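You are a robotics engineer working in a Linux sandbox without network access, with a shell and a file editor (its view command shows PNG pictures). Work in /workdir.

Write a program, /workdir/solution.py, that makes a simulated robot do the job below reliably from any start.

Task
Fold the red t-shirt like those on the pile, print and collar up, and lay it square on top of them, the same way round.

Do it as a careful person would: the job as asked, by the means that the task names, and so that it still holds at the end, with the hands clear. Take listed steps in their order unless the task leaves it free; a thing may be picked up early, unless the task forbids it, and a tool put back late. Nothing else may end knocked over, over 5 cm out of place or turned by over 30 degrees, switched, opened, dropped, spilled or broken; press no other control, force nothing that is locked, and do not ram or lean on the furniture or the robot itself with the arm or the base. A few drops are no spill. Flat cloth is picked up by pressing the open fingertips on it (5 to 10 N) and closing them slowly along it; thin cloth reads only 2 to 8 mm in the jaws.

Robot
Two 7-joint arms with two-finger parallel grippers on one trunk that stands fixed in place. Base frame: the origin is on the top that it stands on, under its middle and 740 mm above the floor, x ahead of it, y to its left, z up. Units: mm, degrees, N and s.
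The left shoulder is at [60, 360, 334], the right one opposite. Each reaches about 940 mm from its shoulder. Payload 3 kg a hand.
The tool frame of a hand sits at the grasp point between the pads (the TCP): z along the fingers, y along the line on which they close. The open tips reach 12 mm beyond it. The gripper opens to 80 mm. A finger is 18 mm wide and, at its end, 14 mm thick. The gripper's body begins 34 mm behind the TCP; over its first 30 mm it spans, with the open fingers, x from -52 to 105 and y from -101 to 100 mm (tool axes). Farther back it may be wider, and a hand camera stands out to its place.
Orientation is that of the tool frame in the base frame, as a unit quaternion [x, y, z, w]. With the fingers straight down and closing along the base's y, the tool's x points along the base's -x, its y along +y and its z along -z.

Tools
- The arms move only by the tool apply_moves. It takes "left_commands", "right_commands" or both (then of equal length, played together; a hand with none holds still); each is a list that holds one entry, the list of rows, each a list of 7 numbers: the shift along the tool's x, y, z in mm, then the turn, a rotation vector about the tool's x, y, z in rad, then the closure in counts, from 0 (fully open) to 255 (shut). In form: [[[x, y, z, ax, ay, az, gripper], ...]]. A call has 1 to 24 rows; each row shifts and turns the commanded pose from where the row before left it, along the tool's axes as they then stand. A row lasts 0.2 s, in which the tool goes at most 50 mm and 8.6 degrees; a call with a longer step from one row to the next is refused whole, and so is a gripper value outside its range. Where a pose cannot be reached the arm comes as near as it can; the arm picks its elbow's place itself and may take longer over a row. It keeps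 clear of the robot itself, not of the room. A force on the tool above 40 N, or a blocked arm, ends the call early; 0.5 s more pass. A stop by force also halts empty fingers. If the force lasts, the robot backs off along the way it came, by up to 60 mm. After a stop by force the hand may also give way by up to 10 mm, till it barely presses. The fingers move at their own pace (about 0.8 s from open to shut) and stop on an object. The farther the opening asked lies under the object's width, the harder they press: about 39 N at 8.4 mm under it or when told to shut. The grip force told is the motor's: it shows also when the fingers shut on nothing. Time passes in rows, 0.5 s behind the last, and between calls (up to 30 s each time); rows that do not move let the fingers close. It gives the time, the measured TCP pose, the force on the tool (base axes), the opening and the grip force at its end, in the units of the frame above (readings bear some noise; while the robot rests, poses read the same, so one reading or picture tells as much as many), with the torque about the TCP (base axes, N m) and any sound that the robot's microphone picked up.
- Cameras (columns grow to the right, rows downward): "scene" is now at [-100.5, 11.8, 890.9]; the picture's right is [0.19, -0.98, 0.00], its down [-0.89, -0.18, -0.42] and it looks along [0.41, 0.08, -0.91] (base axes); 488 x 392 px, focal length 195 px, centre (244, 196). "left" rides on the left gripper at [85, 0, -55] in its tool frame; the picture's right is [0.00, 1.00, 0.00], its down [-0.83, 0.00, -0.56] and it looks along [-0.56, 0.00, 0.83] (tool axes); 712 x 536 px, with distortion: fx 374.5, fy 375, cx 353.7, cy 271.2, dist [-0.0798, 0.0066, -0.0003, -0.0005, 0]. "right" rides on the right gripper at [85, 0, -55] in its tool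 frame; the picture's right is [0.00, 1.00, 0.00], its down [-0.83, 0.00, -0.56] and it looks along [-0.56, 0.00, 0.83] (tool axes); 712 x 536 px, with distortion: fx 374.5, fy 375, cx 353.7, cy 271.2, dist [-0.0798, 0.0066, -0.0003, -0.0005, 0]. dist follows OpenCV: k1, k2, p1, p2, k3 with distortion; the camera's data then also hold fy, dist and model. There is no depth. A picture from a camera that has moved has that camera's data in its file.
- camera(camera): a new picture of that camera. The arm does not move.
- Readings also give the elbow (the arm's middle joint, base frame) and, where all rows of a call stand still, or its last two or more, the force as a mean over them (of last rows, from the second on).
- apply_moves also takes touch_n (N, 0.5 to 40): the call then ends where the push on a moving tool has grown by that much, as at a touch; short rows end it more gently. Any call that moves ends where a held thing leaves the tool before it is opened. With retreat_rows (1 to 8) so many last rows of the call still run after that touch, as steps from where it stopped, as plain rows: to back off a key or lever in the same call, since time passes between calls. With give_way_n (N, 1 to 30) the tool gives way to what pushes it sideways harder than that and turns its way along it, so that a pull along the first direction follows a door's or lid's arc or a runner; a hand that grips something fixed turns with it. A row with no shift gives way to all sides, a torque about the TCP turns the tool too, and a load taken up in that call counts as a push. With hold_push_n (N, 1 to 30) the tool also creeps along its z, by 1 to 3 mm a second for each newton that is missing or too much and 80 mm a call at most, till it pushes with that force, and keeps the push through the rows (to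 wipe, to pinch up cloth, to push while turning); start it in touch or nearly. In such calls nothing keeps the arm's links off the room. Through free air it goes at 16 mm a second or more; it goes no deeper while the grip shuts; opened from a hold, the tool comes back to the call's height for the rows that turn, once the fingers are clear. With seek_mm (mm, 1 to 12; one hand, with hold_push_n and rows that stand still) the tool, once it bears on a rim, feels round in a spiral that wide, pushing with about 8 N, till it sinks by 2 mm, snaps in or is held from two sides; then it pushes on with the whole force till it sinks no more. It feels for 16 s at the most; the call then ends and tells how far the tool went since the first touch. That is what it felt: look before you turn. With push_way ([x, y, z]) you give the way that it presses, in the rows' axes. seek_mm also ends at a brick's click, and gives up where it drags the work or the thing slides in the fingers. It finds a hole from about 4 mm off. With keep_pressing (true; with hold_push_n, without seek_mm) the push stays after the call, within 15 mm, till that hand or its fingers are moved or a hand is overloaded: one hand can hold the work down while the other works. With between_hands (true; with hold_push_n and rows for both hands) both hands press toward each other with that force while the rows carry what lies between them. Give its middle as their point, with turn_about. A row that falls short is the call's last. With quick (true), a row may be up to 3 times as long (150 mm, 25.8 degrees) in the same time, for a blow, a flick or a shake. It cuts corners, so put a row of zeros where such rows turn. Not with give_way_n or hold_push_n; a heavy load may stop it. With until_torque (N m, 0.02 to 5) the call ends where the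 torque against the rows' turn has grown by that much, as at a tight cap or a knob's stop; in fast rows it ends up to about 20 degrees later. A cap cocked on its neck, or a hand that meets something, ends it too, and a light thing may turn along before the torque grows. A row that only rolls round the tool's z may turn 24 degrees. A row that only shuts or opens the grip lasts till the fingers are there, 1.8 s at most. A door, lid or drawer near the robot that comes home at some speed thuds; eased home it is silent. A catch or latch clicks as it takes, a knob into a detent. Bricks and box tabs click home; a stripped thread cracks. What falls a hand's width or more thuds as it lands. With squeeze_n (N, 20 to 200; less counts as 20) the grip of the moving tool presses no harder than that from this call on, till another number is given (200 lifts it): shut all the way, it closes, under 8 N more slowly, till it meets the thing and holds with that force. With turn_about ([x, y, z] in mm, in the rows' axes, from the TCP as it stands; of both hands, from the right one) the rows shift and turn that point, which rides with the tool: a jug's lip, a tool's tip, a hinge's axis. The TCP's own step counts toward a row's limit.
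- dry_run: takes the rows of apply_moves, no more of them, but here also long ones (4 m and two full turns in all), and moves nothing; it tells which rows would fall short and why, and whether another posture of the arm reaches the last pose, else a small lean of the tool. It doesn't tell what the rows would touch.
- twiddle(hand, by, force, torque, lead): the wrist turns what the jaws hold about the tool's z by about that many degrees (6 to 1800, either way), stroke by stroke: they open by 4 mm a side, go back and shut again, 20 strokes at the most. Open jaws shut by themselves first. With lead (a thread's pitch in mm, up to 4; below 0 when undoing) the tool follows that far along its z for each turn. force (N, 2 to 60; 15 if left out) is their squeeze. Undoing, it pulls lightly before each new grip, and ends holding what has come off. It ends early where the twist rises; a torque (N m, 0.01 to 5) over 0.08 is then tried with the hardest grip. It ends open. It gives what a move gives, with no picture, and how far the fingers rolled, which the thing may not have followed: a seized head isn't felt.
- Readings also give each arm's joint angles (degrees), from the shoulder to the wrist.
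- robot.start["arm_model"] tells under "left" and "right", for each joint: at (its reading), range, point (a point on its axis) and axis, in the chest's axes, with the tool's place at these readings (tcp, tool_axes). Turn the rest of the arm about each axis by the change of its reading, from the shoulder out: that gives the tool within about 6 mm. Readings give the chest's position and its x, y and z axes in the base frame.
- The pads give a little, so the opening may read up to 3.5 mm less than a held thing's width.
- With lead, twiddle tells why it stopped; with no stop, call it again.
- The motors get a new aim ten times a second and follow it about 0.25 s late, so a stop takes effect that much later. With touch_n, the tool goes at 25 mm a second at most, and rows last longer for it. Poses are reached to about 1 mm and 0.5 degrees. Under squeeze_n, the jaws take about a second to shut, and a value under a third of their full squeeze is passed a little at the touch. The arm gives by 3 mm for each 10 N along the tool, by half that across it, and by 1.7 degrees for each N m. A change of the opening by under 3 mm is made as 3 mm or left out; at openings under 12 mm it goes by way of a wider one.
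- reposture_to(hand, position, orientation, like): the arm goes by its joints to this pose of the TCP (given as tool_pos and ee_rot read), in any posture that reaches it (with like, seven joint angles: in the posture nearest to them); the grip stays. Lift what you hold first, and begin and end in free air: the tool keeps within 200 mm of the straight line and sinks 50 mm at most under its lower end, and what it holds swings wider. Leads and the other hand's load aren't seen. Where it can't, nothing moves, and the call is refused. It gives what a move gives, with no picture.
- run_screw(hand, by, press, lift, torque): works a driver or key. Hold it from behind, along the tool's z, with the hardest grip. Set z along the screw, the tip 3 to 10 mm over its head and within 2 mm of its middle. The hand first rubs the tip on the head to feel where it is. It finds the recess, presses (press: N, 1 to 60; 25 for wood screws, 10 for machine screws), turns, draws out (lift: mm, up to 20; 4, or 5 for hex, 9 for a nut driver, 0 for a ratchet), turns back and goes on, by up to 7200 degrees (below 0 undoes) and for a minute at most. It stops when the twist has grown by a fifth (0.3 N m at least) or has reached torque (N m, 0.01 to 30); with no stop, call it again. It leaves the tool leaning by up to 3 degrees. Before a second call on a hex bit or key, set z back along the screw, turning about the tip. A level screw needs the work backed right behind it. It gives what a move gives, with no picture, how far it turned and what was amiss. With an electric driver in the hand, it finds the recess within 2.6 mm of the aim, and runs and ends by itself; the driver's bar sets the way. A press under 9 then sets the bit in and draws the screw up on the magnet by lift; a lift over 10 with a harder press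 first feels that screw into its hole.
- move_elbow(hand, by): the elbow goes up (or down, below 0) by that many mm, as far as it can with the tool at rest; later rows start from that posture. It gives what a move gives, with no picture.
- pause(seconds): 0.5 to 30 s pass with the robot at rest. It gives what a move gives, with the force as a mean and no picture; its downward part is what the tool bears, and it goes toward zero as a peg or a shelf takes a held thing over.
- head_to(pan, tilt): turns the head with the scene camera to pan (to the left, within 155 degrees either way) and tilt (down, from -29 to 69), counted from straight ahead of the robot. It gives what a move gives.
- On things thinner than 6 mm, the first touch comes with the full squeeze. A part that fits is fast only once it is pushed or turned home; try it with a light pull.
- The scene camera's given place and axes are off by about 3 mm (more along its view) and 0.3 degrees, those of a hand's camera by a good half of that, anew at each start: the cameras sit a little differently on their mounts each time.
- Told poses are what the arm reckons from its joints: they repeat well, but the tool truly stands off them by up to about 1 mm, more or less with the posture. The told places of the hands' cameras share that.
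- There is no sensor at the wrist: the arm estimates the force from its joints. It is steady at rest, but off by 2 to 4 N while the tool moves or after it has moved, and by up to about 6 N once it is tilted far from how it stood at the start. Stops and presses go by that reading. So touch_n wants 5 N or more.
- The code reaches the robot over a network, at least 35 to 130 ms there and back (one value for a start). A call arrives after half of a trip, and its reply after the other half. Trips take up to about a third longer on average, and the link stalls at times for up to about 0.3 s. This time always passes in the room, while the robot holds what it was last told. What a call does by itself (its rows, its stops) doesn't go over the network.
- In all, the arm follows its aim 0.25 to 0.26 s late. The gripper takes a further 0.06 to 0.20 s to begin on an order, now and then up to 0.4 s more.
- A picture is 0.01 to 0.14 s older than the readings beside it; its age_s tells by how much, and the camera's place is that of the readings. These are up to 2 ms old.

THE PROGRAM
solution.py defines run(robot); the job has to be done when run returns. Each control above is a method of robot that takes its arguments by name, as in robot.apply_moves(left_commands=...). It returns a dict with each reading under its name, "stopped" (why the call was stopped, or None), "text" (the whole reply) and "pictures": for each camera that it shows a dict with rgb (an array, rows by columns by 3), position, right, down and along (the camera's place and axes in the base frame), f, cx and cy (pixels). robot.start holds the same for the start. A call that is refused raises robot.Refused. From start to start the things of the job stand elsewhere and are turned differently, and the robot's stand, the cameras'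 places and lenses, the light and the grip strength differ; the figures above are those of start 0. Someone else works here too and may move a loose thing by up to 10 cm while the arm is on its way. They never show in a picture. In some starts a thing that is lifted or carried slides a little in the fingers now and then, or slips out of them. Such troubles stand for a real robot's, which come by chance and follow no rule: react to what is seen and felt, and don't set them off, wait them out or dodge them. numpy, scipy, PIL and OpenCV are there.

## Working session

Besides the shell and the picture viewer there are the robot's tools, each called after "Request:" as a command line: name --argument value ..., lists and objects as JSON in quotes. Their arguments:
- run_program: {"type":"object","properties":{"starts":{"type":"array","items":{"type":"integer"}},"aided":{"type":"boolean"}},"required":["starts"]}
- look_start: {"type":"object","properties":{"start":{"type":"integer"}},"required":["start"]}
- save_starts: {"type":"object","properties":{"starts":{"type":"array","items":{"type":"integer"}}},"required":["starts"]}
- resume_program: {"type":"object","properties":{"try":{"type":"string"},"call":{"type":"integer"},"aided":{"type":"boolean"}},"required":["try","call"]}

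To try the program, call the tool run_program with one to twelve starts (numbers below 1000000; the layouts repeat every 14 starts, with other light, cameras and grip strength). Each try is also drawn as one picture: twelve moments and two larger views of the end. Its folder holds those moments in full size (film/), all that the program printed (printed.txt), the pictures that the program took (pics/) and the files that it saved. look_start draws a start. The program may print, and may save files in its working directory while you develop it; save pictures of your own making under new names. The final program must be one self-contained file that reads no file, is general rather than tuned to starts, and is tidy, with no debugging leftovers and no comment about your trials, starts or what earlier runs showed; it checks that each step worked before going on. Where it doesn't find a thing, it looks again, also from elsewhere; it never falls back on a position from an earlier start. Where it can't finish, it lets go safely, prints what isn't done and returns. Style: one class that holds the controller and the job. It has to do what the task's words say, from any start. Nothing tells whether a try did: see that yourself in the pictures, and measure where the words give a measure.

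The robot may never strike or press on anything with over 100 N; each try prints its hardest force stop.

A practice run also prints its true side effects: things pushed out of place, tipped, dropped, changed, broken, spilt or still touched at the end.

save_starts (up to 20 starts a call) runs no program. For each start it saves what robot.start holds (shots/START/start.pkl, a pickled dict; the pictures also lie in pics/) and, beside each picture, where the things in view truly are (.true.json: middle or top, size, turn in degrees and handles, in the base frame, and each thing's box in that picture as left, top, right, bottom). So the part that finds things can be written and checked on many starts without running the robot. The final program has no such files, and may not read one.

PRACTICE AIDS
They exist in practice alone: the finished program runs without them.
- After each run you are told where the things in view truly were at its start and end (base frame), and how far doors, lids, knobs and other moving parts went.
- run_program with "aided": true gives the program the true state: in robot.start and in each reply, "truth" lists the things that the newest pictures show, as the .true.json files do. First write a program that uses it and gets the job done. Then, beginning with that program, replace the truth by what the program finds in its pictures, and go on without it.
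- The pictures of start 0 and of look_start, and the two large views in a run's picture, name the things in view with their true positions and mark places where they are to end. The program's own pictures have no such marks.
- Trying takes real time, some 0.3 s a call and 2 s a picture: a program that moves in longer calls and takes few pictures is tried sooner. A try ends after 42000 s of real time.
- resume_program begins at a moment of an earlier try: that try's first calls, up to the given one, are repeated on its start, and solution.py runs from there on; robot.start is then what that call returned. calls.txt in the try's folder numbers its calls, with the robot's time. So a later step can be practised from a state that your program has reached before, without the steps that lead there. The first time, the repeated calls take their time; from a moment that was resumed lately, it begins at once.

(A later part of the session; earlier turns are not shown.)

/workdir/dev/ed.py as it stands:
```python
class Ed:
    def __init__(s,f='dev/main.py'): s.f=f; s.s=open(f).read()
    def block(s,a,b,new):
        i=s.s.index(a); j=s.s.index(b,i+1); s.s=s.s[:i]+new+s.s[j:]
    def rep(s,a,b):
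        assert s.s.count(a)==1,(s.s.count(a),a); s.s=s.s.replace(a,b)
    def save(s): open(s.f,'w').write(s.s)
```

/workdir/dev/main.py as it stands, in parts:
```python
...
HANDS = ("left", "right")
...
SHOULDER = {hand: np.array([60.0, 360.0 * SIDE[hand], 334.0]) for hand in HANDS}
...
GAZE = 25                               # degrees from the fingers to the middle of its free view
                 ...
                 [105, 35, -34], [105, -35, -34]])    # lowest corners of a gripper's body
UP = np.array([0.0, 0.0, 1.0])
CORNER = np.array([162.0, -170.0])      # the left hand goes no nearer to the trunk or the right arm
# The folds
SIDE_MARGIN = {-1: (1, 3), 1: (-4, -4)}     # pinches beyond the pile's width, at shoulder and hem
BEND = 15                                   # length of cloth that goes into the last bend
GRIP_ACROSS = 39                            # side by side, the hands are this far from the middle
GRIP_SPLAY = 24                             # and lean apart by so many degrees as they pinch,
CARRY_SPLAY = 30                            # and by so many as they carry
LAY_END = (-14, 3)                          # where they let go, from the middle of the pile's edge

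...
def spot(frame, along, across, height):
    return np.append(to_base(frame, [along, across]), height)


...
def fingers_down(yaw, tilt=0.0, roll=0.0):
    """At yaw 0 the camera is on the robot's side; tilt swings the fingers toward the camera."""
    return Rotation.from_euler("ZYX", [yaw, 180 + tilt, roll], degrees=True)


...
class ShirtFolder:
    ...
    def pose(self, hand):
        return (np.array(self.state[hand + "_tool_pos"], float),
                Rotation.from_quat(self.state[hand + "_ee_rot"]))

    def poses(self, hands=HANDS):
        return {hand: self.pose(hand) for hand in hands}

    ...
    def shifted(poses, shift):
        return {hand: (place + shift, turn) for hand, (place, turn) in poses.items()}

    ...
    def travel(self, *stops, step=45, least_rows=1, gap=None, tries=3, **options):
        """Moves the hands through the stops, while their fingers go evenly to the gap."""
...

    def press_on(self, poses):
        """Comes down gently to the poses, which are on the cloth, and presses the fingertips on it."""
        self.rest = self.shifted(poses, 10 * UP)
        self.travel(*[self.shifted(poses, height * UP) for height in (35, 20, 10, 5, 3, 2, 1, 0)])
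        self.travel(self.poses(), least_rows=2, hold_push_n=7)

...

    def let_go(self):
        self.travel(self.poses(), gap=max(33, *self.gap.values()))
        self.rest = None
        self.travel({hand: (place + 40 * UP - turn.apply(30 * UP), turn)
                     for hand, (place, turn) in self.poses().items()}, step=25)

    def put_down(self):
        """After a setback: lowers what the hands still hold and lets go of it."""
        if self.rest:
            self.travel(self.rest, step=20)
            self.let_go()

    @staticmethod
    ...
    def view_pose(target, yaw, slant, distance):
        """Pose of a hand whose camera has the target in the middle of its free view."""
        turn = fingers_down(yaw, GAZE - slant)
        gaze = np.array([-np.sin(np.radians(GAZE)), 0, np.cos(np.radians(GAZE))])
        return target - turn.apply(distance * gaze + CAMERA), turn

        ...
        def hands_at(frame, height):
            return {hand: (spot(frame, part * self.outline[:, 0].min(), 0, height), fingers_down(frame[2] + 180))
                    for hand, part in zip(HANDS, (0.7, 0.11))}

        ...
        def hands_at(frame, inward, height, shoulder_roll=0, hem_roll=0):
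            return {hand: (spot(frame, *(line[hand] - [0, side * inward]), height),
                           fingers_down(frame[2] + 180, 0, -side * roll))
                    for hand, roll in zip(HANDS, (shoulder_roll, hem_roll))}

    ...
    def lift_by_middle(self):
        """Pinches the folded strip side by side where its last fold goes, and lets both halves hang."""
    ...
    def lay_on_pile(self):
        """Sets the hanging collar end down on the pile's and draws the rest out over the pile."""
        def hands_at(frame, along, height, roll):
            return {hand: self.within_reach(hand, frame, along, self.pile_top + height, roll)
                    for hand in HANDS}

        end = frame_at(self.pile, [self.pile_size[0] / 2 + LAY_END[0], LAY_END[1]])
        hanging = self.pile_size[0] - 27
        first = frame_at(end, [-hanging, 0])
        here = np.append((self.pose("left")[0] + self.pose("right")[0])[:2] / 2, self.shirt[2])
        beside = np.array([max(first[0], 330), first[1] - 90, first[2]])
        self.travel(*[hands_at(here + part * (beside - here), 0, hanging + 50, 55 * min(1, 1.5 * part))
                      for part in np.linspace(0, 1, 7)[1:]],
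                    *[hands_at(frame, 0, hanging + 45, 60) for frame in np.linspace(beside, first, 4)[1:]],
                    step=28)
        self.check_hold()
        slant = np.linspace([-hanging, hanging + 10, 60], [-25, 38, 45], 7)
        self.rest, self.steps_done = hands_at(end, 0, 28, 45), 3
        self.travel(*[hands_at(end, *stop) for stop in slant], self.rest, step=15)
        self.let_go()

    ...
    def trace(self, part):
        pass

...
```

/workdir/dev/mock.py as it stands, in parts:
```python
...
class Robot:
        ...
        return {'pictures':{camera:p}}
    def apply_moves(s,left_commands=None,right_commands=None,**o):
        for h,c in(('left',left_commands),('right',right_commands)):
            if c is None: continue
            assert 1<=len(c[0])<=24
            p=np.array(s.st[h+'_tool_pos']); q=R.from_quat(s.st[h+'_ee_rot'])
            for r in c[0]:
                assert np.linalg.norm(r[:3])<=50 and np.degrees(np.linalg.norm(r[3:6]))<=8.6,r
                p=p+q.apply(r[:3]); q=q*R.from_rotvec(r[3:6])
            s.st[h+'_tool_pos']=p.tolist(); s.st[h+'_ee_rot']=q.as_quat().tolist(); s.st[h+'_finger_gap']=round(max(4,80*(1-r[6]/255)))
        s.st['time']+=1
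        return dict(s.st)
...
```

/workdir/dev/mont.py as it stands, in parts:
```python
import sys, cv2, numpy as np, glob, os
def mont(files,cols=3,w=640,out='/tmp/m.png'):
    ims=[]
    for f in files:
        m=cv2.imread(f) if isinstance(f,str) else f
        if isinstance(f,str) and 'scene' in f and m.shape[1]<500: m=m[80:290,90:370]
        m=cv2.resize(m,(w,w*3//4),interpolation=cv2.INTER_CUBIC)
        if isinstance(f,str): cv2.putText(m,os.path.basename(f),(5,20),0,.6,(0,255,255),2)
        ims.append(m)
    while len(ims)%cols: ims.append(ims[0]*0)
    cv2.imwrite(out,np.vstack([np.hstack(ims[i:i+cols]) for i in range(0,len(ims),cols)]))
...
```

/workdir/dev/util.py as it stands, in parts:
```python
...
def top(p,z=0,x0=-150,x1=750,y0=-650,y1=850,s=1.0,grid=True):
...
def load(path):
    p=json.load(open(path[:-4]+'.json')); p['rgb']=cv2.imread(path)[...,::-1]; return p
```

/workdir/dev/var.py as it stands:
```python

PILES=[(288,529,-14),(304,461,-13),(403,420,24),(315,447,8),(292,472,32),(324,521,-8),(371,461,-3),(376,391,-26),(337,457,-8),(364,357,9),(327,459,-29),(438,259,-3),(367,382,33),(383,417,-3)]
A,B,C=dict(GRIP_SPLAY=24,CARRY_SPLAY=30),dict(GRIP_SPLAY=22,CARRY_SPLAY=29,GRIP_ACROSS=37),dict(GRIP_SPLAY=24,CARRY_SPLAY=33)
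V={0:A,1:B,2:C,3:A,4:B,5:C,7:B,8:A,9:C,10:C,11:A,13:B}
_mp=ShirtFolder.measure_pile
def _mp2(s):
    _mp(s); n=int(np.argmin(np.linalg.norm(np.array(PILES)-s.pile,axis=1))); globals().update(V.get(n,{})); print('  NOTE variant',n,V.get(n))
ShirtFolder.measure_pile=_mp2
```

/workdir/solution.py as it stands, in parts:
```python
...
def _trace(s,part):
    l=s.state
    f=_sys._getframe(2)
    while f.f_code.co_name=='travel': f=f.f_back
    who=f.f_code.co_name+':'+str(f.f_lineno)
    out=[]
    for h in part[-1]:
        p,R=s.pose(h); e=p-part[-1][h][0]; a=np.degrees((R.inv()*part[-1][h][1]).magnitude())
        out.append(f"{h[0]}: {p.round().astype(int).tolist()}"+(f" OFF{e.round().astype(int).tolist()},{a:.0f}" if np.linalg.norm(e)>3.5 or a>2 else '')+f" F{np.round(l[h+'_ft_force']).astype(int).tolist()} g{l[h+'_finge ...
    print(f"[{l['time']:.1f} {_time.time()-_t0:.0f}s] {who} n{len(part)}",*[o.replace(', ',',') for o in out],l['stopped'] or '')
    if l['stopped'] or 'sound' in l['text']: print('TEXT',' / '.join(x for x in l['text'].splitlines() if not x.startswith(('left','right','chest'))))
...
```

View /tmp/e.png

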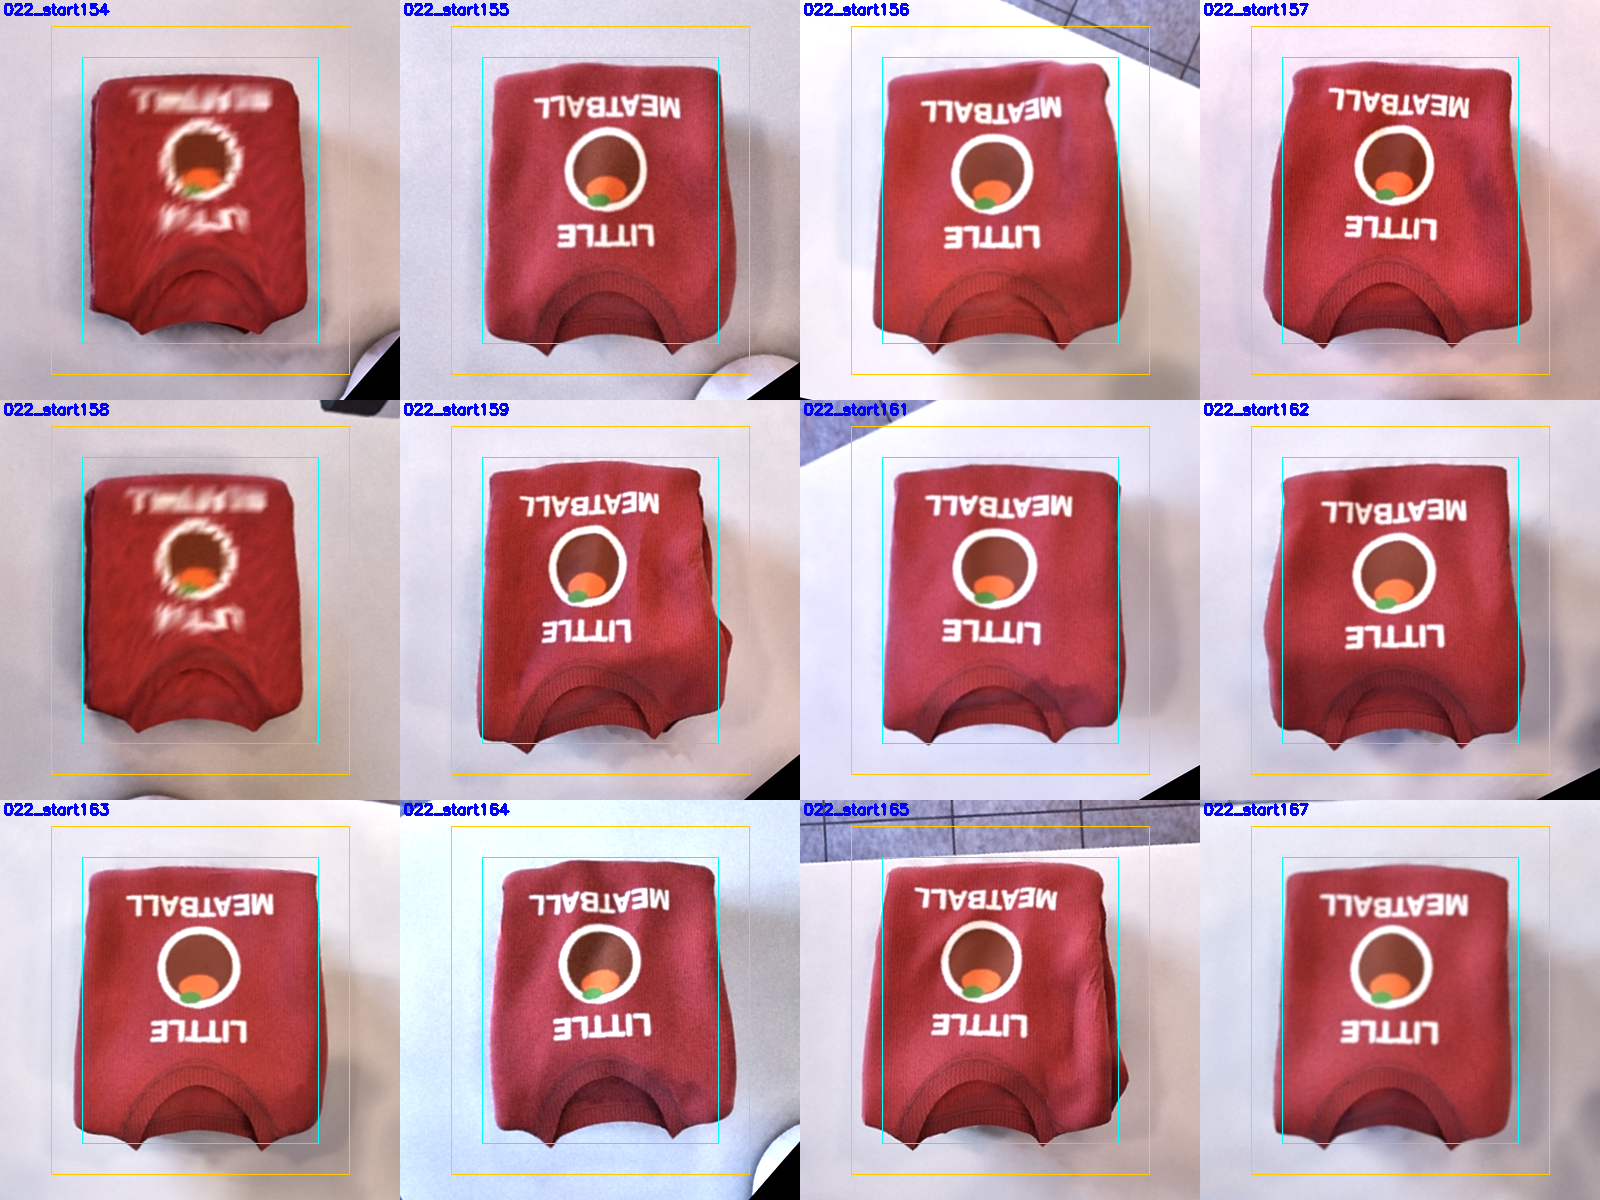

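```bash
cd /workdir && grep -H "NOTE widths" runs/022*/printed.txt | sed 's/.*start//; s/.printed.txt: *NOTE//'; for n in 140 142 144 145 152; do echo $n;  grep -E "lay_on_pile:49[03]" runs/020_start$n/printed.txt | sed 's/F\[[^]]*\] //g' | cut -c1-200; done; grep -B3 -A1 -E "let_go:208" runs/022_start154/printed.txt | sed -n 13,18p | sed 's/F\[[^]]*\] //g' | cut -c1-110
cat > dev/t_post.py <<'EOF'

def run(robot):
    s=ShirtFolder(robot); s.pile_top=55; s.pile_size=np.array([222,183.]); s.shirt=np.array([560,-80,0.]); s.outline=np.array([[-444,0.]])
    log=[]
    def tr(part):
        log.append(f"{s.state['time']:.1f} L{np.round(s.state['left_joint angles']).astype(int).tolist()} e{s.state['left_elbow'][0]:.0f} R{np.round(s.state['right_joint angles']).astype(int).tolist()} {(s.state['stopped'] or '')[:70]}".replace(', ',','))
    s.trace=tr
    def home():
        s.travel({"left": (np.array([430, 210, 260]), fingers_down(-180)),"right": s.view_pose(np.array([375, -85, 0]), 180, GAZE, 560)})
    def rep(h,like):
        t=s.state['time']; s.state=robot.reposture_to(hand=h,position=s.state[h+'_tool_pos'],orientation=s.state[h+'_ee_rot'],like=like)
        print('rep',h,round(s.state['time']-t,1),np.round(s.state[h+'_joint angles']),s.state[h+'_tool_pos'],s.state['stopped'])
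    home(); rep('left',[-93,42,117,148,-42,62,-125]); rep('left',[20,0,0,130,0,60,-160]); print(s.state['text'])
    s.check_hold=lambda: None
    s.pinch=lambda poses,gap: s.travel(s.shifted(poses,55*UP),s.shifted(poses,12*UP),step=20)
    for pile in [(288,529,-14),(292,472,32),(324,521,-8),(327,459,-29)]:
        home(); rep('left',[20,0,0,130,0,60,-160]); rep('right',[30,0,0,130,0,60,-160])
        s.pile=np.array(pile,float)
        for a in (-70,70):
            x,y=s.pile[:2]-SHOULDER['left'][:2]; f=np.append(s.pile[:2],np.degrees(np.arctan2(y,x))); s.travel({"left": s.view_pose(spot(f, 0, a, 55), f[2], 0, 380)})
        del log[:-1]
        s.lift_by_middle()
        def stop(): raise KeyError
        s.check_hold=stop
        try: s.lay_on_pile()
        except (KeyError,RuntimeError): pass
        s.check_hold=lambda: None
        print(pile,*log,sep='\n')
        s.travel(s.shifted(s.poses(),np.array([120,-60,0.]))); s.travel({"right": (np.array([420, 80, 260]), fingers_down(90))})
    print('='*1600)
EOF
cat dev/main.py dev/t_post.py > solution.py
```

```text
154 widths=[180.6 179.8 179. ] middle=[ 3.3  0.  -3.3]
155 widths=[183.4 180.2 177. ] middle=[ 0.7  0.3 -0.2]
156 widths=[182.7 180.4 178.2] middle=[-4.3 -4.5 -4.6]
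157 widths=[184.8 180.1 175.4] middle=[-0.   0.3  0.6]
158 widths=[175.1 178.6 182.2] middle=[-5.7 -5.2 -4.7]
159 widths=[169.3 176.7 184.2] middle=[-3.2 -4.6 -6.1]
161 widths=[172.3 178.7 185.1] middle=[-3.4 -4.8 -6.1]
162 widths=[184.2 182.6 181.1] middle=[-0.6  0.1  0.9]
163 widths=[185.9 185.9 186. ] middle=[-0.9 -0.8 -0.7]
164 widths=[169.2 176.  182.8] middle=[-4.1 -5.1 -6. ]
165 widths=[168.1 174.1 180.1] middle=[-4.1 -4.4 -4.8]
167 widths=[172.8 177.2 181.6] middle=[-3.3 -2.9 -2.5]
140
[89.8 664s] lay_on_pile:490 l: [348,503,308] g5.7 j[-8,-1,-12,126,-10,110,-111] ex134 | r: [330,410,310] g6.8 j[42,62,40,49,23,71,-13] ex254 | 
[91.6 694s] lay_on_pile:490 l: [220,593,304] g5.7 j[-15,-10,-20,139,-27,108,-120] ex74 | r: [198,500,304] g6.8 j[55,66,42,45,26,54,-6] ex193 | 
[97.2 796s] lay_on_pile:493 l: [407,550,93] g5.5 j[-11,27,-14,122,-4,79,-118] ex268 | r: [381,455,94] g6.8 j[52,78,29,45,18,36,-14] ex228 | 
142
[90.4 740s] lay_on_pile:490 l: [306,428,300] g5.0 j[-29,-10,-5,141,20,109,-87] ex79 | r: [348,337,302] g4.8 j[42,61,30,44,30,93,-36] ex264 | 
[95.8 847s] lay_on_pile:493 l: [482,509,90] g5.0 j[-28,32,-2,114,25,82,-98] ex270 | r: [504,412,113] g4.6 j[59,73,1,44,3,30,-46] ex225 | 
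144
[87.9 675s] lay_on_pile:490 l: [217,454,296] g5.7 j[-21,-22,-22,151,8,109,-85] ex8 | r: [265,368,300] g6.8 j[47,59,37,47,14,88,-36] ex231 | 
[89.4 701s] lay_on_pile:490 l: [199,468,297] g5.7 j[-23,-22,-24,151,4,110,-87] ex1 | r: [247,383,299] g6.8 j[49,60,37,45,14,87,-34] ex222 | 
[95.0 812s] lay_on_pile:493 l: [359,576,88] g5.7 j[-21,25,-20,128,20,77,-105] ex239 | r: [393,482,108] g6.5 j[63,86,18,25,-13,33,-57] ex182 | 
145
[92.7 664s] lay_on_pile:490 l: [343,484,307] g6.2 j[-14,-2,-8,127,-3,111,-106] ex129 | r: [334,397,306] g5.0 j[45,62,33,44,29,78,-19] ex250 | 
[94.6 693s] lay_on_pile:490 l: [248,573,302] g5.9 j[-20,-4,-15,134,-18,111,-115] ex104 | r: [238,486,301] g5.0 j[55,64,34,44,33,58,-11] ex202 | 
[100.1 796s] lay_on_pile:493 l: [442,553,90] g5.9 j[-20,32,-6,113,-1,84,-113] ex279 | r: [424,464,96] g5.0 j[54,81,30,43,32,17,-20] ex219 | 
152
[93.6 749s] lay_on_pile:490 l: [274,374,299] g4.9 j[-17,-22,-12,152,23,105,-77] ex16 | r: [317,299,298] g6.4 j[42,59,31,45,21,103,-41] ex257 | 
[99.6 855s] lay_on_pile:493 l: [434,482,89] g4.8 j[-17,25,-11,127,28,75,-97] ex251 | r: [466,399,100] g5.0 j[54,71,14,47,-3,42,-61] ex236 | 
[64.9 344s] fold_side:544 n12 l: [158,-169,170] g3.2 j[50,14,29,129,-10,39,-94] ex122 | r: [538,-172,168] OFF[
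[68.0 384s] fold_side:547 n12 l: [157,-4,24] g3.2 j[74,22,-8,160,-31,-12,-82] ex123 | r: [539,-5,25] g3.2 j[14
[69.1 397s] let_go:206 n1 l: [157,-4,24] g33.3 j[74,22,-8,160,-31,-12,-82] ex123 | r: [538,-5,24] g33.0 j[14,4
[70.5 405s] let_go:208 n3 l: [157,1,94] g33.3 j[20,5,48,166,-20,2,-93] ex118 | r: [538,4,93] g33.0 j[12,39,32,
[73.8 407s] see_shirt:372 n9 l: [430,207,260] g33.3 j[-93,42,117,148,-42,62,-125] ex124 | r: [527,-93,453] g33
--
```

Request:
run_program --starts '[8]' --aided true

```text
start 8: the program ran to its end; ended at 180 s after 55 calls; force stops 0; side effects: none; picture: runs/023_start8/film.png
truly, at the start (base frame, mm): red t-shirt middle [289.0, -25.0, 2.0], its own corners (two of the hem, then the upper outer ends) [[523.0, -188.0, 2.0], [518.0, 145.0, 2.0], [170.0, 225.0, 3.0], [178.0, -279.0, 3.0]], the middle of its top edge [86.0, -28.0, 2.0], 100% lying open; folded red t-shirt middle [337.0, 457.0, 52.0], turned 82.0 degrees; folded red t-shirt middle [335.0, 469.0, 31.0], turned 83.0 degrees; folded red t-shirt middle [329.0, 466.0, 10.0], turned 80.0 degrees
truly, at the end (base frame, mm): red t-shirt middle [289.0, -25.0, 2.0], its own corners (two of the hem, then the upper outer ends) [[523.0, -188.0, 2.0], [518.0, 145.0, 2.0], [170.0, 225.0, 3.0], [178.0, -279.0, 3.0]], the middle of its top edge [86.0, -28.0, 2.0], 100% lying open; folded red t-shirt middle [337.0, 457.0, 52.0], turned 82.0 degrees; folded red t-shirt middle [335.0, 469.0, 31.0], turned 83.0 degrees; folded red t-shirt middle [329.0, 466.0, 10.0], turned 80.0 degrees
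,-7,-17,152,41,26,-89] e102 R[24,-18,-11,161,35,36,-105] 
120.7 L[11,38,45,141,48,-12,-94] e284 R[46,18,-4,151,104,20,-150] 
124.7 L[-1,-9,49,142,54,32,-86] e66 R[34,-23,-4,158,42,37,-93] 
130.3 L[-28,2,2,125,2,114,-108] e145 R[54,47,10,66,58,66,-31] 
132.1 L[-34,-2,-5,132,-14,113,-117] e116 R[64,61,13,44,57,61,-20] 
rep left 1.8 [  40.  -21.  -18.  151.   -9.   49. -151.] [430.2, 208.6, 259.4] None
rep right 1.5 [  38.   -4.   -8.  106.   -1.   78. -149.] [524.6, -86.0, 451.7] None
(327, 459, -29)
153.5 L[-16,-21,-13,135,-7,90,-5] e20 R[38,-4,-8,106,-1,78,-149] 
158.1 L[53,-7,-16,152,41,26,-89] e101 R[29,-19,-16,162,33,35,-104] 
163.3 L[11,38,45,140,52,-11,-98] e284 R[49,18,-7,151,104,21,-150] 
166.5 L[2,-8,46,142,54,32,-85] e69 R[38,-24,-8,159,40,36,-91] 
172.8 L[-23,1,7,128,-11,114,-116] e146 R[60,35,11,87,80,40,-36] 
174.2 L[-28,-4,2,135,-20,111,-123] e114 R[67,43,11,76,75,34,-28] 
=============================================================================================================================================================================================================================================================================================================================================================================================================================================================================================================================================================================================================================================================================================================================================================================================================================================================================================================================================================================================================================================================================================================================================================================================================================================================================================================================================================================================================================================================================================================================================================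===================================================================================================
```

```bash
cd /workdir && grep -v -E "^(left|right|chest|==)" runs/023_start8/printed.txt | cut -c1-200
```

```text
rep left 4.5 [ -92.   45.  116.  148.  -45.   64. -124.] [430.5, 209.9, 261.4] None
rep left 4.9 [  40.  -21.  -18.  151.   -8.   49. -152.] [430.4, 210.0, 261.8] None
time: 14.9
head pan, tilt: [8.1, 67.2]
rep left 0.8 [  40.  -21.  -18.  151.   -9.   49. -151.] [430.4, 209.7, 259.6] None
rep right 1.1 [  19.   -4.   11.  105.    1.   79. -150.] [526.9, -85.8, 453.2] None
(288, 529, -14)
25.8 L[-27,-22,-18,135,-8,91,-4] e11 R[19,-4,11,105,1,78,-150] 
30.8 L[56,-7,-19,152,41,26,-89] e104 R[12,-18,2,161,41,38,-108] 
36.1 L[11,37,44,140,50,-11,-95] e283 R[30,18,11,150,104,16,-153] 
39.3 L[-3,-9,51,142,56,32,-87] e64 R[21,-23,9,158,49,40,-97] 
45.7 L[-29,4,5,122,-4,114,-112] e154 R[48,48,23,68,51,54,-26] 
48.4 L[-36,-4,-4,136,-21,110,-123] e102 R[62,59,25,52,48,46,-16] 
rep left 1.9 [  41.  -21.  -19.  151.   -9.   48. -151.] [431.5, 209.2, 259.2] None
rep right 1.0 [  33.   -4.   -3.  105.   -0.   79. -150.] [528.3, -84.5, 452.1] None
(292, 472, 32)
69.3 L[-20,-26,-14,139,-8,91,-4] e-7 R[33,-4,-3,105,0,79,-150] 
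74.1 L[54,-8,-17,152,41,26,-89] e100 R[21,-18,-8,161,37,37,-106] 
78.7 L[11,37,45,141,48,-11,-94] e283 R[40,18,2,150,104,18,-151] 
82.0 L[-2,-9,50,142,55,32,-85] e66 R[28,-24,1,158,45,38,-95] 
87.6 L[-38,-21,-12,153,14,110,-90] e19 R[53,60,18,43,42,94,-38] 
89.4 L[-40,-22,-14,153,10,112,-92] e13 R[55,59,19,45,42,92,-37] 
rep left 1.7 [  40.  -21.  -18.  152.   -9.   49. -151.] [430.8, 210.5, 260.4] None
rep right 0.8 [  33.   -4.   -2.  105.   -0.   79. -149.] [526.0, -83.9, 453.3] None
(324, 521, -8)
111.4 L[-22,-17,-17,131,-7,90,-4] e37 R[33,-4,-2,105,0,79,-149] 
116.2 L[54,-7,-17,152,41,26,-89] e102 R[24,-18,-11,161,35,36,-105] 
120.7 L[11,38,45,141,48,-12,-94] e284 R[46,18,-4,151,104,20,-150] 
124.7 L[-1,-9,49,142,54,32,-86] e66 R[34,-23,-4,158,42,37,-93] 
130.3 L[-28,2,2,125,2,114,-108] e145 R[54,47,10,66,58,66,-31] 
132.1 L[-34,-2,-5,132,-14,113,-117] e116 R[64,61,13,44,57,61,-20] 
rep left 1.8 [  40.  -21.  -18.  151.   -9.   49. -151.] [430.2, 208.6, 259.4] None
rep right 1.5 [  38.   -4.   -8.  106.   -1.   78. -149.] [524.6, -86.0, 451.7] None
(327, 459, -29)
153.5 L[-16,-21,-13,135,-7,90,-5] e20 R[38,-4,-8,106,-1,78,-149] 
158.1 L[53,-7,-16,152,41,26,-89] e101 R[29,-19,-16,162,33,35,-104] 
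163.3 L[11,38,45,140,52,-11,-98] e284 R[49,18,-7,151,104,21,-150] 
166.5 L[2,-8,46,142,54,32,-85] e69 R[38,-24,-8,159,40,36,-91] 
172.8 L[-23,1,7,128,-11,114,-116] e146 R[60,35,11,87,80,40,-36] 
174.2 L[-28,-4,2,135,-20,111,-123] e114 R[67,43,11,76,75,34,-28] 
```

```bash
cd /workdir && cat > dev/sv.py <<'EOF'
import sys,glob; sys.path.insert(0,'dev')
from util import *
run=sys.argv[1]; k=int(sys.argv[2]); ims=[]
for n in sys.argv[3:]:
    f=sorted(glob.glob(f'runs/{run}_start{n}/pics/*right.png'))[-k]
    im=top(load(f),8,90,590,-200,30 if k==1 else 190,1.0,False); im=np.clip(im*(190/np.percentile(im[150:250,100:150,2],60)),0,255).astype(np.uint8)
    cv2.putText(im,n,(3,14),0,.5,(255,0,0),2); ims.append(im)
cv2.imwrite('/tmp/m.png',np.hstack(ims))
EOF
python3 dev/sv.py 022 1 159 164 165 161 157 163; for n in 159 164 165 161 167 158 157 163 162 155 156; do echo -n "$n "; grep -E "pinch:|fold_side:" runs/022_start$n/printed.txt | grep -oE " g[0-9.]+" | tr -d '\n'; grep "NOTE shirt" runs/022_start$n/printed.txt | tail -3 | sed 's/ *NOTE shirt=//' | tr -d '\n'; echo; done
```

```text
159  g4.1 g4.0 g4.0 g4.0 g4.0 g3.8 g4.0 g3.4 g4.0 g3.4 g3.8 g3.4 g7.4 g6.8[563.8  -2.6  -0.1][563.9 -82.1   1.8][560.1 -76.6   0.6]
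164  g4.1 g4.3 g4.0 g4.2 g4.0 g4.1 g4.1 g4.4 g4.0 g4.1 g4.0 g4.1 g7.1 g6.7[563.2  -0.9   0.4][562.2 -86.5   0.9][560.  -82.3  -0.3]
165  g4.2 g4.2 g4.2 g4.2 g4.2 g4.2 g4.6 g4.2 g4.6 g4.2 g4.6 g3.8 g6.8 g6.1[564.4 -40.1   0.5][560.5 -84.7   1. ][559.6 -77.6   0.4]
161  g3.6 g3.6 g3.6 g3.6 g3.6 g3.3 g3.6 g3.3 g3.6 g3.3 g3.6 g3.3 g6.3 g5.9[564.3  -1.    0.3][562.5 -85.4   1.3][559.8 -81.9   0.1]
167  g4.3 g3.8 g4.3 g3.6 g4.3 g3.6 g3.6 g3.6 g3.6 g3.6 g3.6 g3.6 g6.5 g6.7[569.2  -2.4   0.2][569.5 -85.1   1. ][567.5 -78.    0.1]
158  g3.6 g3.6 g3.6 g3.6 g3.6 g3.6 g2.9 g3.4 g2.9 g3.4 g2.9 g3.4 g6.3 g6.3[570.8   1.4   0.5][568.2 -88.5   1. ][566.  -84.    0.1]
157  g3.9 g4.2 g3.9 g3.6 g3.9 g3.4 g3.9 g3.1 g3.9 g3.1 g3.9 g3.1 g7.0 g6.8[567.8  -1.5   0.1][564.7 -92.9  -0. ][566.  -80.8   0.1]
163  g4.2 g4.9 g4.2 g4.6 g4.2 g4.6 g3.4 g3.4 g3.0 g3.4 g3.0 g3.4 g6.8 g6.8[567.2  -1.6   0.5][566.  -84.4   0.9][564.1 -75.5   0.5]
162  g3.5 g4.5 g3.5 g4.5 g3.5 g4.5 g3.5 g3.5 g3.5 g3.5 g3.5 g3.5 g6.2 g6.5[563.4  -3.4  -0.2][564.1 -81.8   1.6][563.6 -74.2   1.7]
155  g3.9 g3.1 g3.9 g3.1 g3.9 g3.1 g3.4 g3.1 g3.4 g2.8 g3.4 g2.8 g6.4 g6.2[563.   -0.2   0.7][560.5 -91.7  -0.1][561.5 -80.   -0.1]
156  g4.2 g4.2 g4.2 g3.9 g4.2 g3.9 g3.9 g6.4 g3.6 g3.4 g3.6 g3.4 g7.0 g8.7[563.3  -1.9   0.2][561.3 -82.8   1. ][560.8 -73.8   1.4]
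```

View /tmp/m.png

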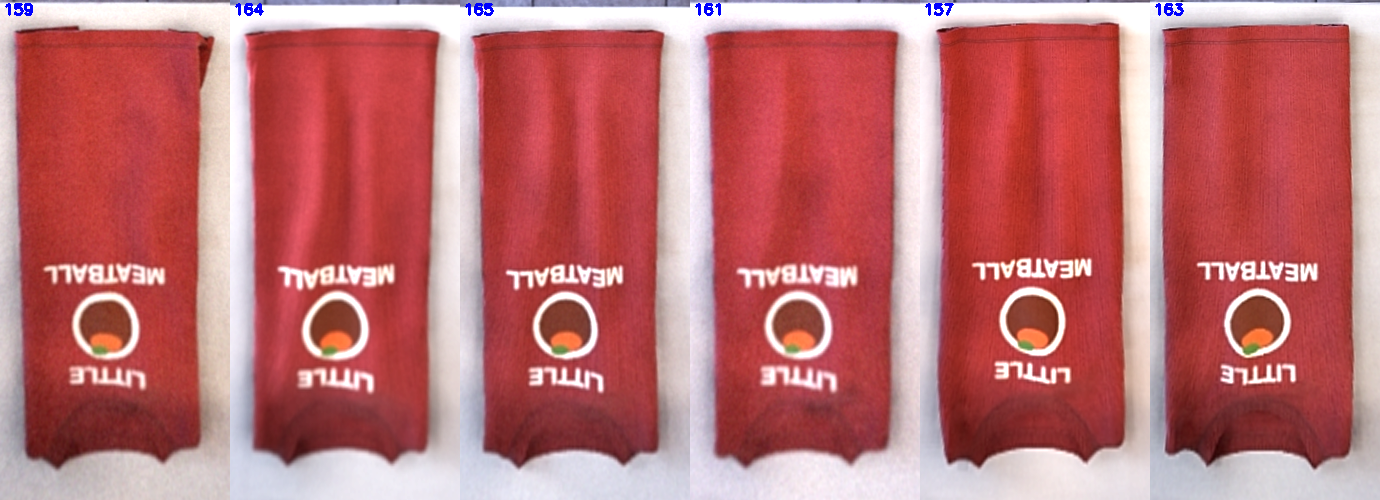

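```bash
cd /workdir && python3 - <<'EOF'
import sys; sys.path.insert(0,'dev')
from ed import Ed
e=Ed()
e.rep('SIDE_MARGIN = {-1: (1, 3), 1: (-4, -4)}     #','SIDE_MARGIN = {-1: (0, -1), 1: (-5, -7)}    #')
e.rep('LAY_END = (-14, 3)                          # where they let go, from the middle of the pile\'s edge',
      'LAY_END = (-11, 2)                          # where they let go, from the middle of the pile\'s edge\nLAY_TURN = 1.5                              # degrees by which the cloth lands askew of the hands')
e.rep('''UP = np.array''','''ELBOW_UP = [25, 0, 0, 130, 0, 60, -160]               # joint angles of a posture clear of the room
UP = np.array''')
e.block('    def let_go(self):','    def put_down','''    def let_go(self, away=None):
        """Opens the fingers and takes them off the cloth: to these poses, or else back and up."""
        self.travel(self.poses(), gap=max(33, *self.gap.values()))
        self.rest = None
        self.travel(away or {hand: (place + 40 * UP - turn.apply(30 * UP), turn)
                             for hand, (place, turn) in self.poses().items()}, step=28)

''')
e.rep('''    def press_on(self, poses):''','''    def raise_elbows(self):
        """Undoes any drift of the elbows toward the wall or the other arm; the hands stay."""
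        for hand in HANDS:
            try:
                self.state = self.robot.reposture_to(hand=hand, position=self.state[hand + "_tool_pos"],
                                                     orientation=self.state[hand + "_ee_rot"], like=ELBOW_UP)
            except self.robot.Refused as refusal:
                print(f"The {hand} arm keeps its posture: {refusal}")
        self.trace([self.poses()])

    def press_on(self, poses):''')
e.rep('''180, GAZE, 560)})
''','''180, GAZE, 560)})
            self.raise_elbows()
''')
e.rep('''self.rest, step=20)
        self.let_go()
        self.expect''','''self.rest, step=20)
        self.let_go(hands_at(goal, 0, 80))
        self.expect''')
e.rep('LAY_END[0], LAY_END[1]])','LAY_END[0], LAY_END[1]]) + [0, 0, LAY_TURN]')
e.save()
e=Ed('dev/var.py')
e.block('A,B,C=','_mp=','''A,B,C=dict(GRIP_SPLAY=22,CARRY_SPLAY=29,GRIP_ACROSS=37),dict(GRIP_SPLAY=23,CARRY_SPLAY=29,GRIP_ACROSS=33),dict(GRIP_SPLAY=21,CARRY_SPLAY=30,GRIP_ACROSS=39)
V={0:A,1:B,2:C,3:A,4:B,5:C,6:B,12:A,9:C,10:B,11:A,8:C}
''')
e.save()
EOF
sed -i "s/'='\*1600/'='*2600/" dev/hooks.py; cat dev/main.py dev/hooks.py dev/var.py > solution.py
python3 - <<'EOF'
import sys; sys.path.insert(0,'dev')
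from ed import Ed
e=Ed('dev/mock.py'); e.rep("    def apply_moves","    def reposture_to(s,**k): return dict(s.st)\n    def apply_moves"); e.save()
EOF
python3 dev/mock.py | tail -3 | cut -c1-200
```

```text
  NOTE off=[-1.9  8.5] yaw=-1.5 lo=[-111.9  -94.4] hi=[125.6  92.8]
Done: the folded shirt lies 8 mm and 2 degrees off the pile, with 14 mm overhang.
========================================================================================================================================================================================================
```

Request:
run_program --starts '[168,169,170,171,172,173,174,176,177,178,179,180]' --aided true

```text
start 168: the program ran to its end; ended at 150 s after 83 calls; force stops 0; side effects: none; picture: runs/024_start168/film.png
truly, at the start (base frame, mm): red t-shirt middle [326.0, 57.0, 2.0], its own corners (two of the hem, then the upper outer ends) [[576.0, -80.0, 2.0], [536.0, 250.0, 2.0], [182.0, 294.0, 3.0], [242.0, -207.0, 3.0]], the middle of its top edge [125.0, 33.0, 2.0], 100% lying open; folded red t-shirt middle [289.0, 529.0, 52.0], turned 76.0 degrees; folded red t-shirt middle [288.0, 542.0, 31.0], turned 77.0 degrees; folded red t-shirt middle [281.0, 536.0, 10.0], turned 74.0 degrees
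truly, at the end (base frame, mm): red t-shirt middle [304.0, 525.0, 76.0], its own corners (two of the hem, then the upper outer ends) [[217.0, 534.0, 72.0], [233.0, 558.0, 74.0], [252.0, 495.0, 76.0], [262.0, 563.0, 82.0]], the middle of its top edge [195.0, 560.0, 64.0], 27% lying open; folded red t-shirt middle [289.0, 529.0, 52.0], turned 76.0 degrees; folded red t-shirt middle [288.0, 542.0, 31.0], turned 77.0 degrees; folded red t-shirt middle [281.0, 536.0, 10.0], turned 74.0 degrees
==============================================================================================================================================================================================================================================================================================================================================================================================================================================================================================================================================================================================================================================================================================================================================================================================================================================================================================================================================================================================================================================================================================================================================================================================================================================================================================================================================================================================================================================================================================================================================================================================================================================================================================================================================================================================================================================================================================================================================================================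=====================================================================================================================================================================================================================================================================================================================================================================================================================================================================================================================================================================================================================

start 169: the program ran to its end; ended at 151 s after 83 calls; force stops 0; side effects: none; picture: runs/024_start169/film.png
truly, at the start (base frame, mm): red t-shirt middle [312.0, -3.0, 2.0], its own corners (two of the hem, then the upper outer ends) [[565.0, -135.0, 2.0], [518.0, 195.0, 2.0], [163.0, 231.0, 2.0], [234.0, -269.0, 3.0]], the middle of its top edge [111.0, -31.0, 2.0], 100% lying open; folded red t-shirt middle [304.0, 461.0, 52.0], turned 77.0 degrees; folded red t-shirt middle [303.0, 475.0, 31.0], turned 78.0 degrees; folded red t-shirt middle [297.0, 468.0, 10.0], turned 76.0 degrees
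truly, at the end (base frame, mm): red t-shirt middle [313.0, 456.0, 76.0], its own corners (two of the hem, then the upper outer ends) [[219.0, 461.0, 73.0], [244.0, 486.0, 81.0], [258.0, 421.0, 78.0], [273.0, 475.0, 73.0]], the middle of its top edge [206.0, 477.0, 65.0], 27% lying open; folded red t-shirt middle [304.0, 461.0, 52.0], turned 77.0 degrees; folded red t-shirt middle [303.0, 475.0, 31.0], turned 78.0 degrees; folded red t-shirt middle [297.0, 468.0, 10.0], turned 76.0 degrees
==============================================================================================================================================================================================================================================================================================================================================================================================================================================================================================================================================================================================================================================================================================================================================================================================================================================================================================================================================================================================================================================================================================================================================================================================================================================================================================================================================================================================================================================================================================================================================================================================================================================================================================================================================================================================================================================================================================================================================================================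=====================================================================================================================================================================================================================================================================================================================================================================================================================================================================================================================================================================================================================

start 170: the program ran to its end; ended at 147 s after 82 calls; force stops 0; side effects: none; picture: runs/024_start170/film.png
truly, at the start (base frame, mm): red t-shirt middle [282.0, -34.0, 2.0], its own corners (two of the hem, then the upper outer ends) [[530.0, -174.0, 2.0], [494.0, 157.0, 2.0], [141.0, 205.0, 3.0], [197.0, -296.0, 2.0]], the middle of its top edge [80.0, -56.0, 2.0], 100% lying open; folded red t-shirt middle [403.0, 420.0, 52.0], turned 114.0 degrees; folded red t-shirt middle [397.0, 430.0, 31.0], turned 115.0 degrees; folded red t-shirt middle [394.0, 420.0, 10.0], turned 113.0 degrees
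truly, at the end (base frame, mm): red t-shirt middle [421.0, 426.0, 76.0], its own corners (two of the hem, then the upper outer ends) [[361.0, 387.0, 69.0], [350.0, 404.0, 67.0], [388.0, 361.0, 81.0], [358.0, 440.0, 79.0]], the middle of its top edge [313.0, 377.0, 64.0], 29% lying open; folded red t-shirt middle [403.0, 420.0, 52.0], turned 114.0 degrees; folded red t-shirt middle [397.0, 430.0, 31.0], turned 115.0 degrees; folded red t-shirt middle [394.0, 420.0, 10.0], turned 113.0 degrees
===========================================================================================================================================================================================================================================================================================================================================================================================================================================================================================================================================================================================================================================================================================================================================================================================================================================================================================================================================================================================================================================================================================================================================================================================================================================================================================================================================================================================================================================================================================================================================================================================================================================================================================================================================================================================================================================================================================================================================================================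========================================================================================================================================================================================================================================================================================================================================================================================================================================================================================================================================================================================================================

start 171: the program ran to its end; ended at 141 s after 83 calls; force stops 0; side effects: none; picture: runs/024_start171/film.png
truly, at the start (base frame, mm): red t-shirt middle [312.0, -2.0, 2.0], its own corners (two of the hem, then the upper outer ends) [[548.0, -162.0, 2.0], [538.0, 171.0, 2.0], [190.0, 247.0, 3.0], [205.0, -258.0, 3.0]], the middle of its top edge [109.0, -8.0, 2.0], 100% lying open; folded red t-shirt middle [315.0, 447.0, 52.0], turned 98.0 degrees; folded red t-shirt middle [309.0, 448.0, 31.0], turned 99.0 degrees; folded red t-shirt middle [304.0, 441.0, 10.0], turned 97.0 degrees
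truly, at the end (base frame, mm): red t-shirt middle [327.0, 446.0, 75.0], its own corners (two of the hem, then the upper outer ends) [[243.0, 415.0, 77.0], [243.0, 458.0, 69.0], [284.0, 392.0, 80.0], [275.0, 469.0, 82.0]], the middle of its top edge [216.0, 426.0, 64.0], 29% lying open; folded red t-shirt middle [315.0, 447.0, 52.0], turned 98.0 degrees; folded red t-shirt middle [309.0, 448.0, 31.0], turned 99.0 degrees; folded red t-shirt middle [304.0, 441.0, 10.0], turned 97.0 degrees
==============================================================================================================================================================================================================================================================================================================================================================================================================================================================================================================================================================================================================================================================================================================================================================================================================================================================================================================================================================================================================================================================================================================================================================================================================================================================================================================================================================================================================================================================================================================================================================================================================================================================================================================================================================================================================================================================================================================================================================================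=====================================================================================================================================================================================================================================================================================================================================================================================================================================================================================================================================================================================================================

start 172: the program ran to its end; ended at 143 s after 83 calls; force stops 0; side effects: none; picture: runs/024_start172/film.png
truly, at the start (base frame, mm): red t-shirt middle [279.0, 17.0, 2.0], its own corners (two of the hem, then the upper outer ends) [[547.0, -81.0, 2.0], [458.0, 240.0, 2.0], [101.0, 230.0, 3.0], [236.0, -256.0, 3.0]], the middle of its top edge [84.0, -37.0, 2.0], 100% lying open; folded red t-shirt middle [292.0, 472.0, 52.0], turned 122.0 degrees; folded red t-shirt middle [287.0, 480.0, 31.0], turned 123.0 degrees; folded red t-shirt middle [285.0, 472.0, 10.0], turned 120.0 degrees
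truly, at the end (base frame, mm): red t-shirt middle [308.0, 477.0, 78.0], its own corners (two of the hem, then the upper outer ends) [[255.0, 431.0, 67.0], [242.0, 442.0, 71.0], [270.0, 417.0, 84.0], [290.0, 447.0, 68.0]], the middle of its top edge [206.0, 411.0, 78.0], 29% lying open; folded red t-shirt middle [293.0, 472.0, 52.0], turned 122.0 degrees; folded red t-shirt middle [287.0, 480.0, 31.0], turned 123.0 degrees; folded red t-shirt middle [285.0, 472.0, 10.0], turned 120.0 degrees
===========================================================================================================================================================================================================================================================================================================================================================================================================================================================================================================================================================================================================================================================================================================================================================================================================================================================================================================================================================================================================================================================================================================================================================================================================================================================================================================================================================================================================================================================================================================================================================================================================================================================================================================================================================================================================================================================================================================================================================================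========================================================================================================================================================================================================================================================================================================================================================================================================================================================================================================================================================================================================================

start 173: the program ran to its end; ended at 142 s after 83 calls; force stops 0; side effects: none; picture: runs/024_start173/film.png
truly, at the start (base frame, mm): red t-shirt middle [286.0, 2.0, 2.0], its own corners (two of the hem, then the upper outer ends) [[533.0, -141.0, 2.0], [500.0, 191.0, 2.0], [147.0, 242.0, 3.0], [196.0, -260.0, 3.0]], the middle of its top edge [84.0, -17.0, 2.0], 100% lying open; folded red t-shirt middle [324.0, 521.0, 52.0], turned 82.0 degrees; folded red t-shirt middle [321.0, 533.0, 31.0], turned 83.0 degrees; folded red t-shirt middle [315.0, 530.0, 10.0], turned 81.0 degrees
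truly, at the end (base frame, mm): red t-shirt middle [334.0, 514.0, 77.0], its own corners (two of the hem, then the upper outer ends) [[239.0, 508.0, 70.0], [243.0, 538.0, 70.0], [296.0, 470.0, 77.0], [299.0, 515.0, 79.0]], the middle of its top edge [226.0, 530.0, 64.0], 26% lying open; folded red t-shirt middle [324.0, 521.0, 52.0], turned 82.0 degrees; folded red t-shirt middle [321.0, 533.0, 31.0], turned 83.0 degrees; folded red t-shirt middle [315.0, 530.0, 10.0], turned 81.0 degrees
==============================================================================================================================================================================================================================================================================================================================================================================================================================================================================================================================================================================================================================================================================================================================================================================================================================================================================================================================================================================================================================================================================================================================================================================================================================================================================================================================================================================================================================================================================================================================================================================================================================================================================================================================================================================================================================================================================================================================================================================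=====================================================================================================================================================================================================================================================================================================================================================================================================================================================================================================================================================================================================================

start 174: the program ran to its end; ended at 147 s after 83 calls; force stops 0; side effects: none; picture: runs/024_start174/film.png
truly, at the start (base frame, mm): red t-shirt middle [314.0, 23.0, 2.0], its own corners (two of the hem, then the upper outer ends) [[549.0, -139.0, 2.0], [542.0, 194.0, 2.0], [194.0, 273.0, 3.0], [205.0, -232.0, 3.0]], the middle of its top edge [111.0, 19.0, 2.0], 100% lying open; folded red t-shirt middle [371.0, 461.0, 52.0], turned 87.0 degrees; folded red t-shirt middle [367.0, 469.0, 31.0], turned 88.0 degrees; folded red t-shirt middle [362.0, 465.0, 10.0], turned 86.0 degrees
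truly, at the end (base frame, mm): red t-shirt middle [383.0, 457.0, 76.0], its own corners (two of the hem, then the upper outer ends) [[292.0, 451.0, 74.0], [302.0, 469.0, 75.0], [338.0, 414.0, 77.0], [347.0, 499.0, 77.0]], the middle of its top edge [271.0, 461.0, 64.0], 26% lying open; folded red t-shirt middle [371.0, 461.0, 52.0], turned 87.0 degrees; folded red t-shirt middle [367.0, 469.0, 31.0], turned 88.0 degrees; folded red t-shirt middle [362.0, 465.0, 10.0], turned 86.0 degrees
==============================================================================================================================================================================================================================================================================================================================================================================================================================================================================================================================================================================================================================================================================================================================================================================================================================================================================================================================================================================================================================================================================================================================================================================================================================================================================================================================================================================================================================================================================================================================================================================================================================================================================================================================================================================================================================================================================================================================================================================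=====================================================================================================================================================================================================================================================================================================================================================================================================================================================================================================================================================================================================================

start 176: the program ran to its end; ended at 144 s after 83 calls; force stops 0; side effects: none; picture: runs/024_start176/film.png
truly, at the start (base frame, mm): red t-shirt middle [289.0, -25.0, 2.0], its own corners (two of the hem, then the upper outer ends) [[523.0, -188.0, 2.0], [518.0, 145.0, 2.0], [170.0, 225.0, 3.0], [178.0, -279.0, 3.0]], the middle of its top edge [86.0, -28.0, 2.0], 100% lying open; folded red t-shirt middle [337.0, 457.0, 52.0], turned 82.0 degrees; folded red t-shirt middle [335.0, 469.0, 31.0], turned 83.0 degrees; folded red t-shirt middle [329.0, 466.0, 10.0], turned 80.0 degrees
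truly, at the end (base frame, mm): red t-shirt middle [346.0, 453.0, 77.0], its own corners (two of the hem, then the upper outer ends) [[260.0, 449.0, 69.0], [275.0, 470.0, 79.0], [277.0, 423.0, 85.0], [310.0, 454.0, 82.0]], the middle of its top edge [237.0, 465.0, 64.0], 28% lying open; folded red t-shirt middle [337.0, 457.0, 52.0], turned 82.0 degrees; folded red t-shirt middle [335.0, 469.0, 31.0], turned 83.0 degrees; folded red t-shirt middle [329.0, 466.0, 10.0], turned 80.0 degrees
==============================================================================================================================================================================================================================================================================================================================================================================================================================================================================================================================================================================================================================================================================================================================================================================================================================================================================================================================================================================================================================================================================================================================================================================================================================================================================================================================================================================================================================================================================================================================================================================================================================================================================================================================================================================================================================================================================================================================================================================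=====================================================================================================================================================================================================================================================================================================================================================================================================================================================================================================================================================================================================================

start 177: the program ran to its end; ended at 135 s after 79 calls; force stops 0; side effects: none; picture: runs/024_start177/film.png
truly, at the start (base frame, mm): red t-shirt middle [276.0, -40.0, 2.0], its own corners (two of the hem, then the upper outer ends) [[548.0, -128.0, 2.0], [446.0, 189.0, 2.0], [92.0, 166.0, 2.0], [244.0, -315.0, 3.0]], the middle of its top edge [83.0, -102.0, 2.0], 100% lying open; folded red t-shirt middle [364.0, 357.0, 52.0], turned 99.0 degrees; folded red t-shirt middle [358.0, 358.0, 31.0], turned 100.0 degrees; folded red t-shirt middle [353.0, 351.0, 10.0], turned 97.0 degrees
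truly, at the end (base frame, mm): red t-shirt middle [370.0, 355.0, 78.0], its own corners (two of the hem, then the upper outer ends) [[288.0, 318.0, 68.0], [294.0, 356.0, 81.0], [326.0, 292.0, 92.0], [319.0, 338.0, 89.0]], the middle of its top edge [262.0, 339.0, 67.0], 28% lying open; folded red t-shirt middle [364.0, 357.0, 52.0], turned 99.0 degrees; folded red t-shirt middle [358.0, 358.0, 31.0], turned 100.0 degrees; folded red t-shirt middle [353.0, 351.0, 10.0], turned 97.0 degrees
=============================================================================================================================================================================================================================================================================================================================================================================================================================================================================================================================================================================================================================================================================================================================================================================================================================================================================================================================================================================================================================================================================================================================================================================================================================================================================================================================================================================================================================================================================================================================================================================================================================================================================================================================================================================================================================================================================================================================================================================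======================================================================================================================================================================================================================================================================================================================================================================================================================================================================================================================================================================================================================

start 178: the program ran to its end; ended at 144 s after 83 calls; force stops 0; side effects: none; picture: runs/024_start178/film.png
truly, at the start (base frame, mm): red t-shirt middle [288.0, -27.0, 2.0], its own corners (two of the hem, then the upper outer ends) [[558.0, -118.0, 2.0], [461.0, 200.0, 2.0], [105.0, 181.0, 3.0], [253.0, -302.0, 3.0]], the middle of its top edge [94.0, -86.0, 2.0], 100% lying open; folded red t-shirt middle [327.0, 459.0, 52.0], turned 61.0 degrees; folded red t-shirt middle [329.0, 463.0, 31.0], turned 62.0 degrees; folded red t-shirt middle [322.0, 460.0, 10.0], turned 59.0 degrees
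truly, at the end (base frame, mm): red t-shirt middle [335.0, 450.0, 75.0], its own corners (two of the hem, then the upper outer ends) [[252.0, 481.0, 76.0], [277.0, 518.0, 70.0], [263.0, 447.0, 80.0], [308.0, 492.0, 76.0]], the middle of its top edge [236.0, 505.0, 65.0], 29% lying open; folded red t-shirt middle [327.0, 459.0, 52.0], turned 61.0 degrees; folded red t-shirt middle [329.0, 463.0, 31.0], turned 62.0 degrees; folded red t-shirt middle [322.0, 460.0, 10.0], turned 59.0 degrees
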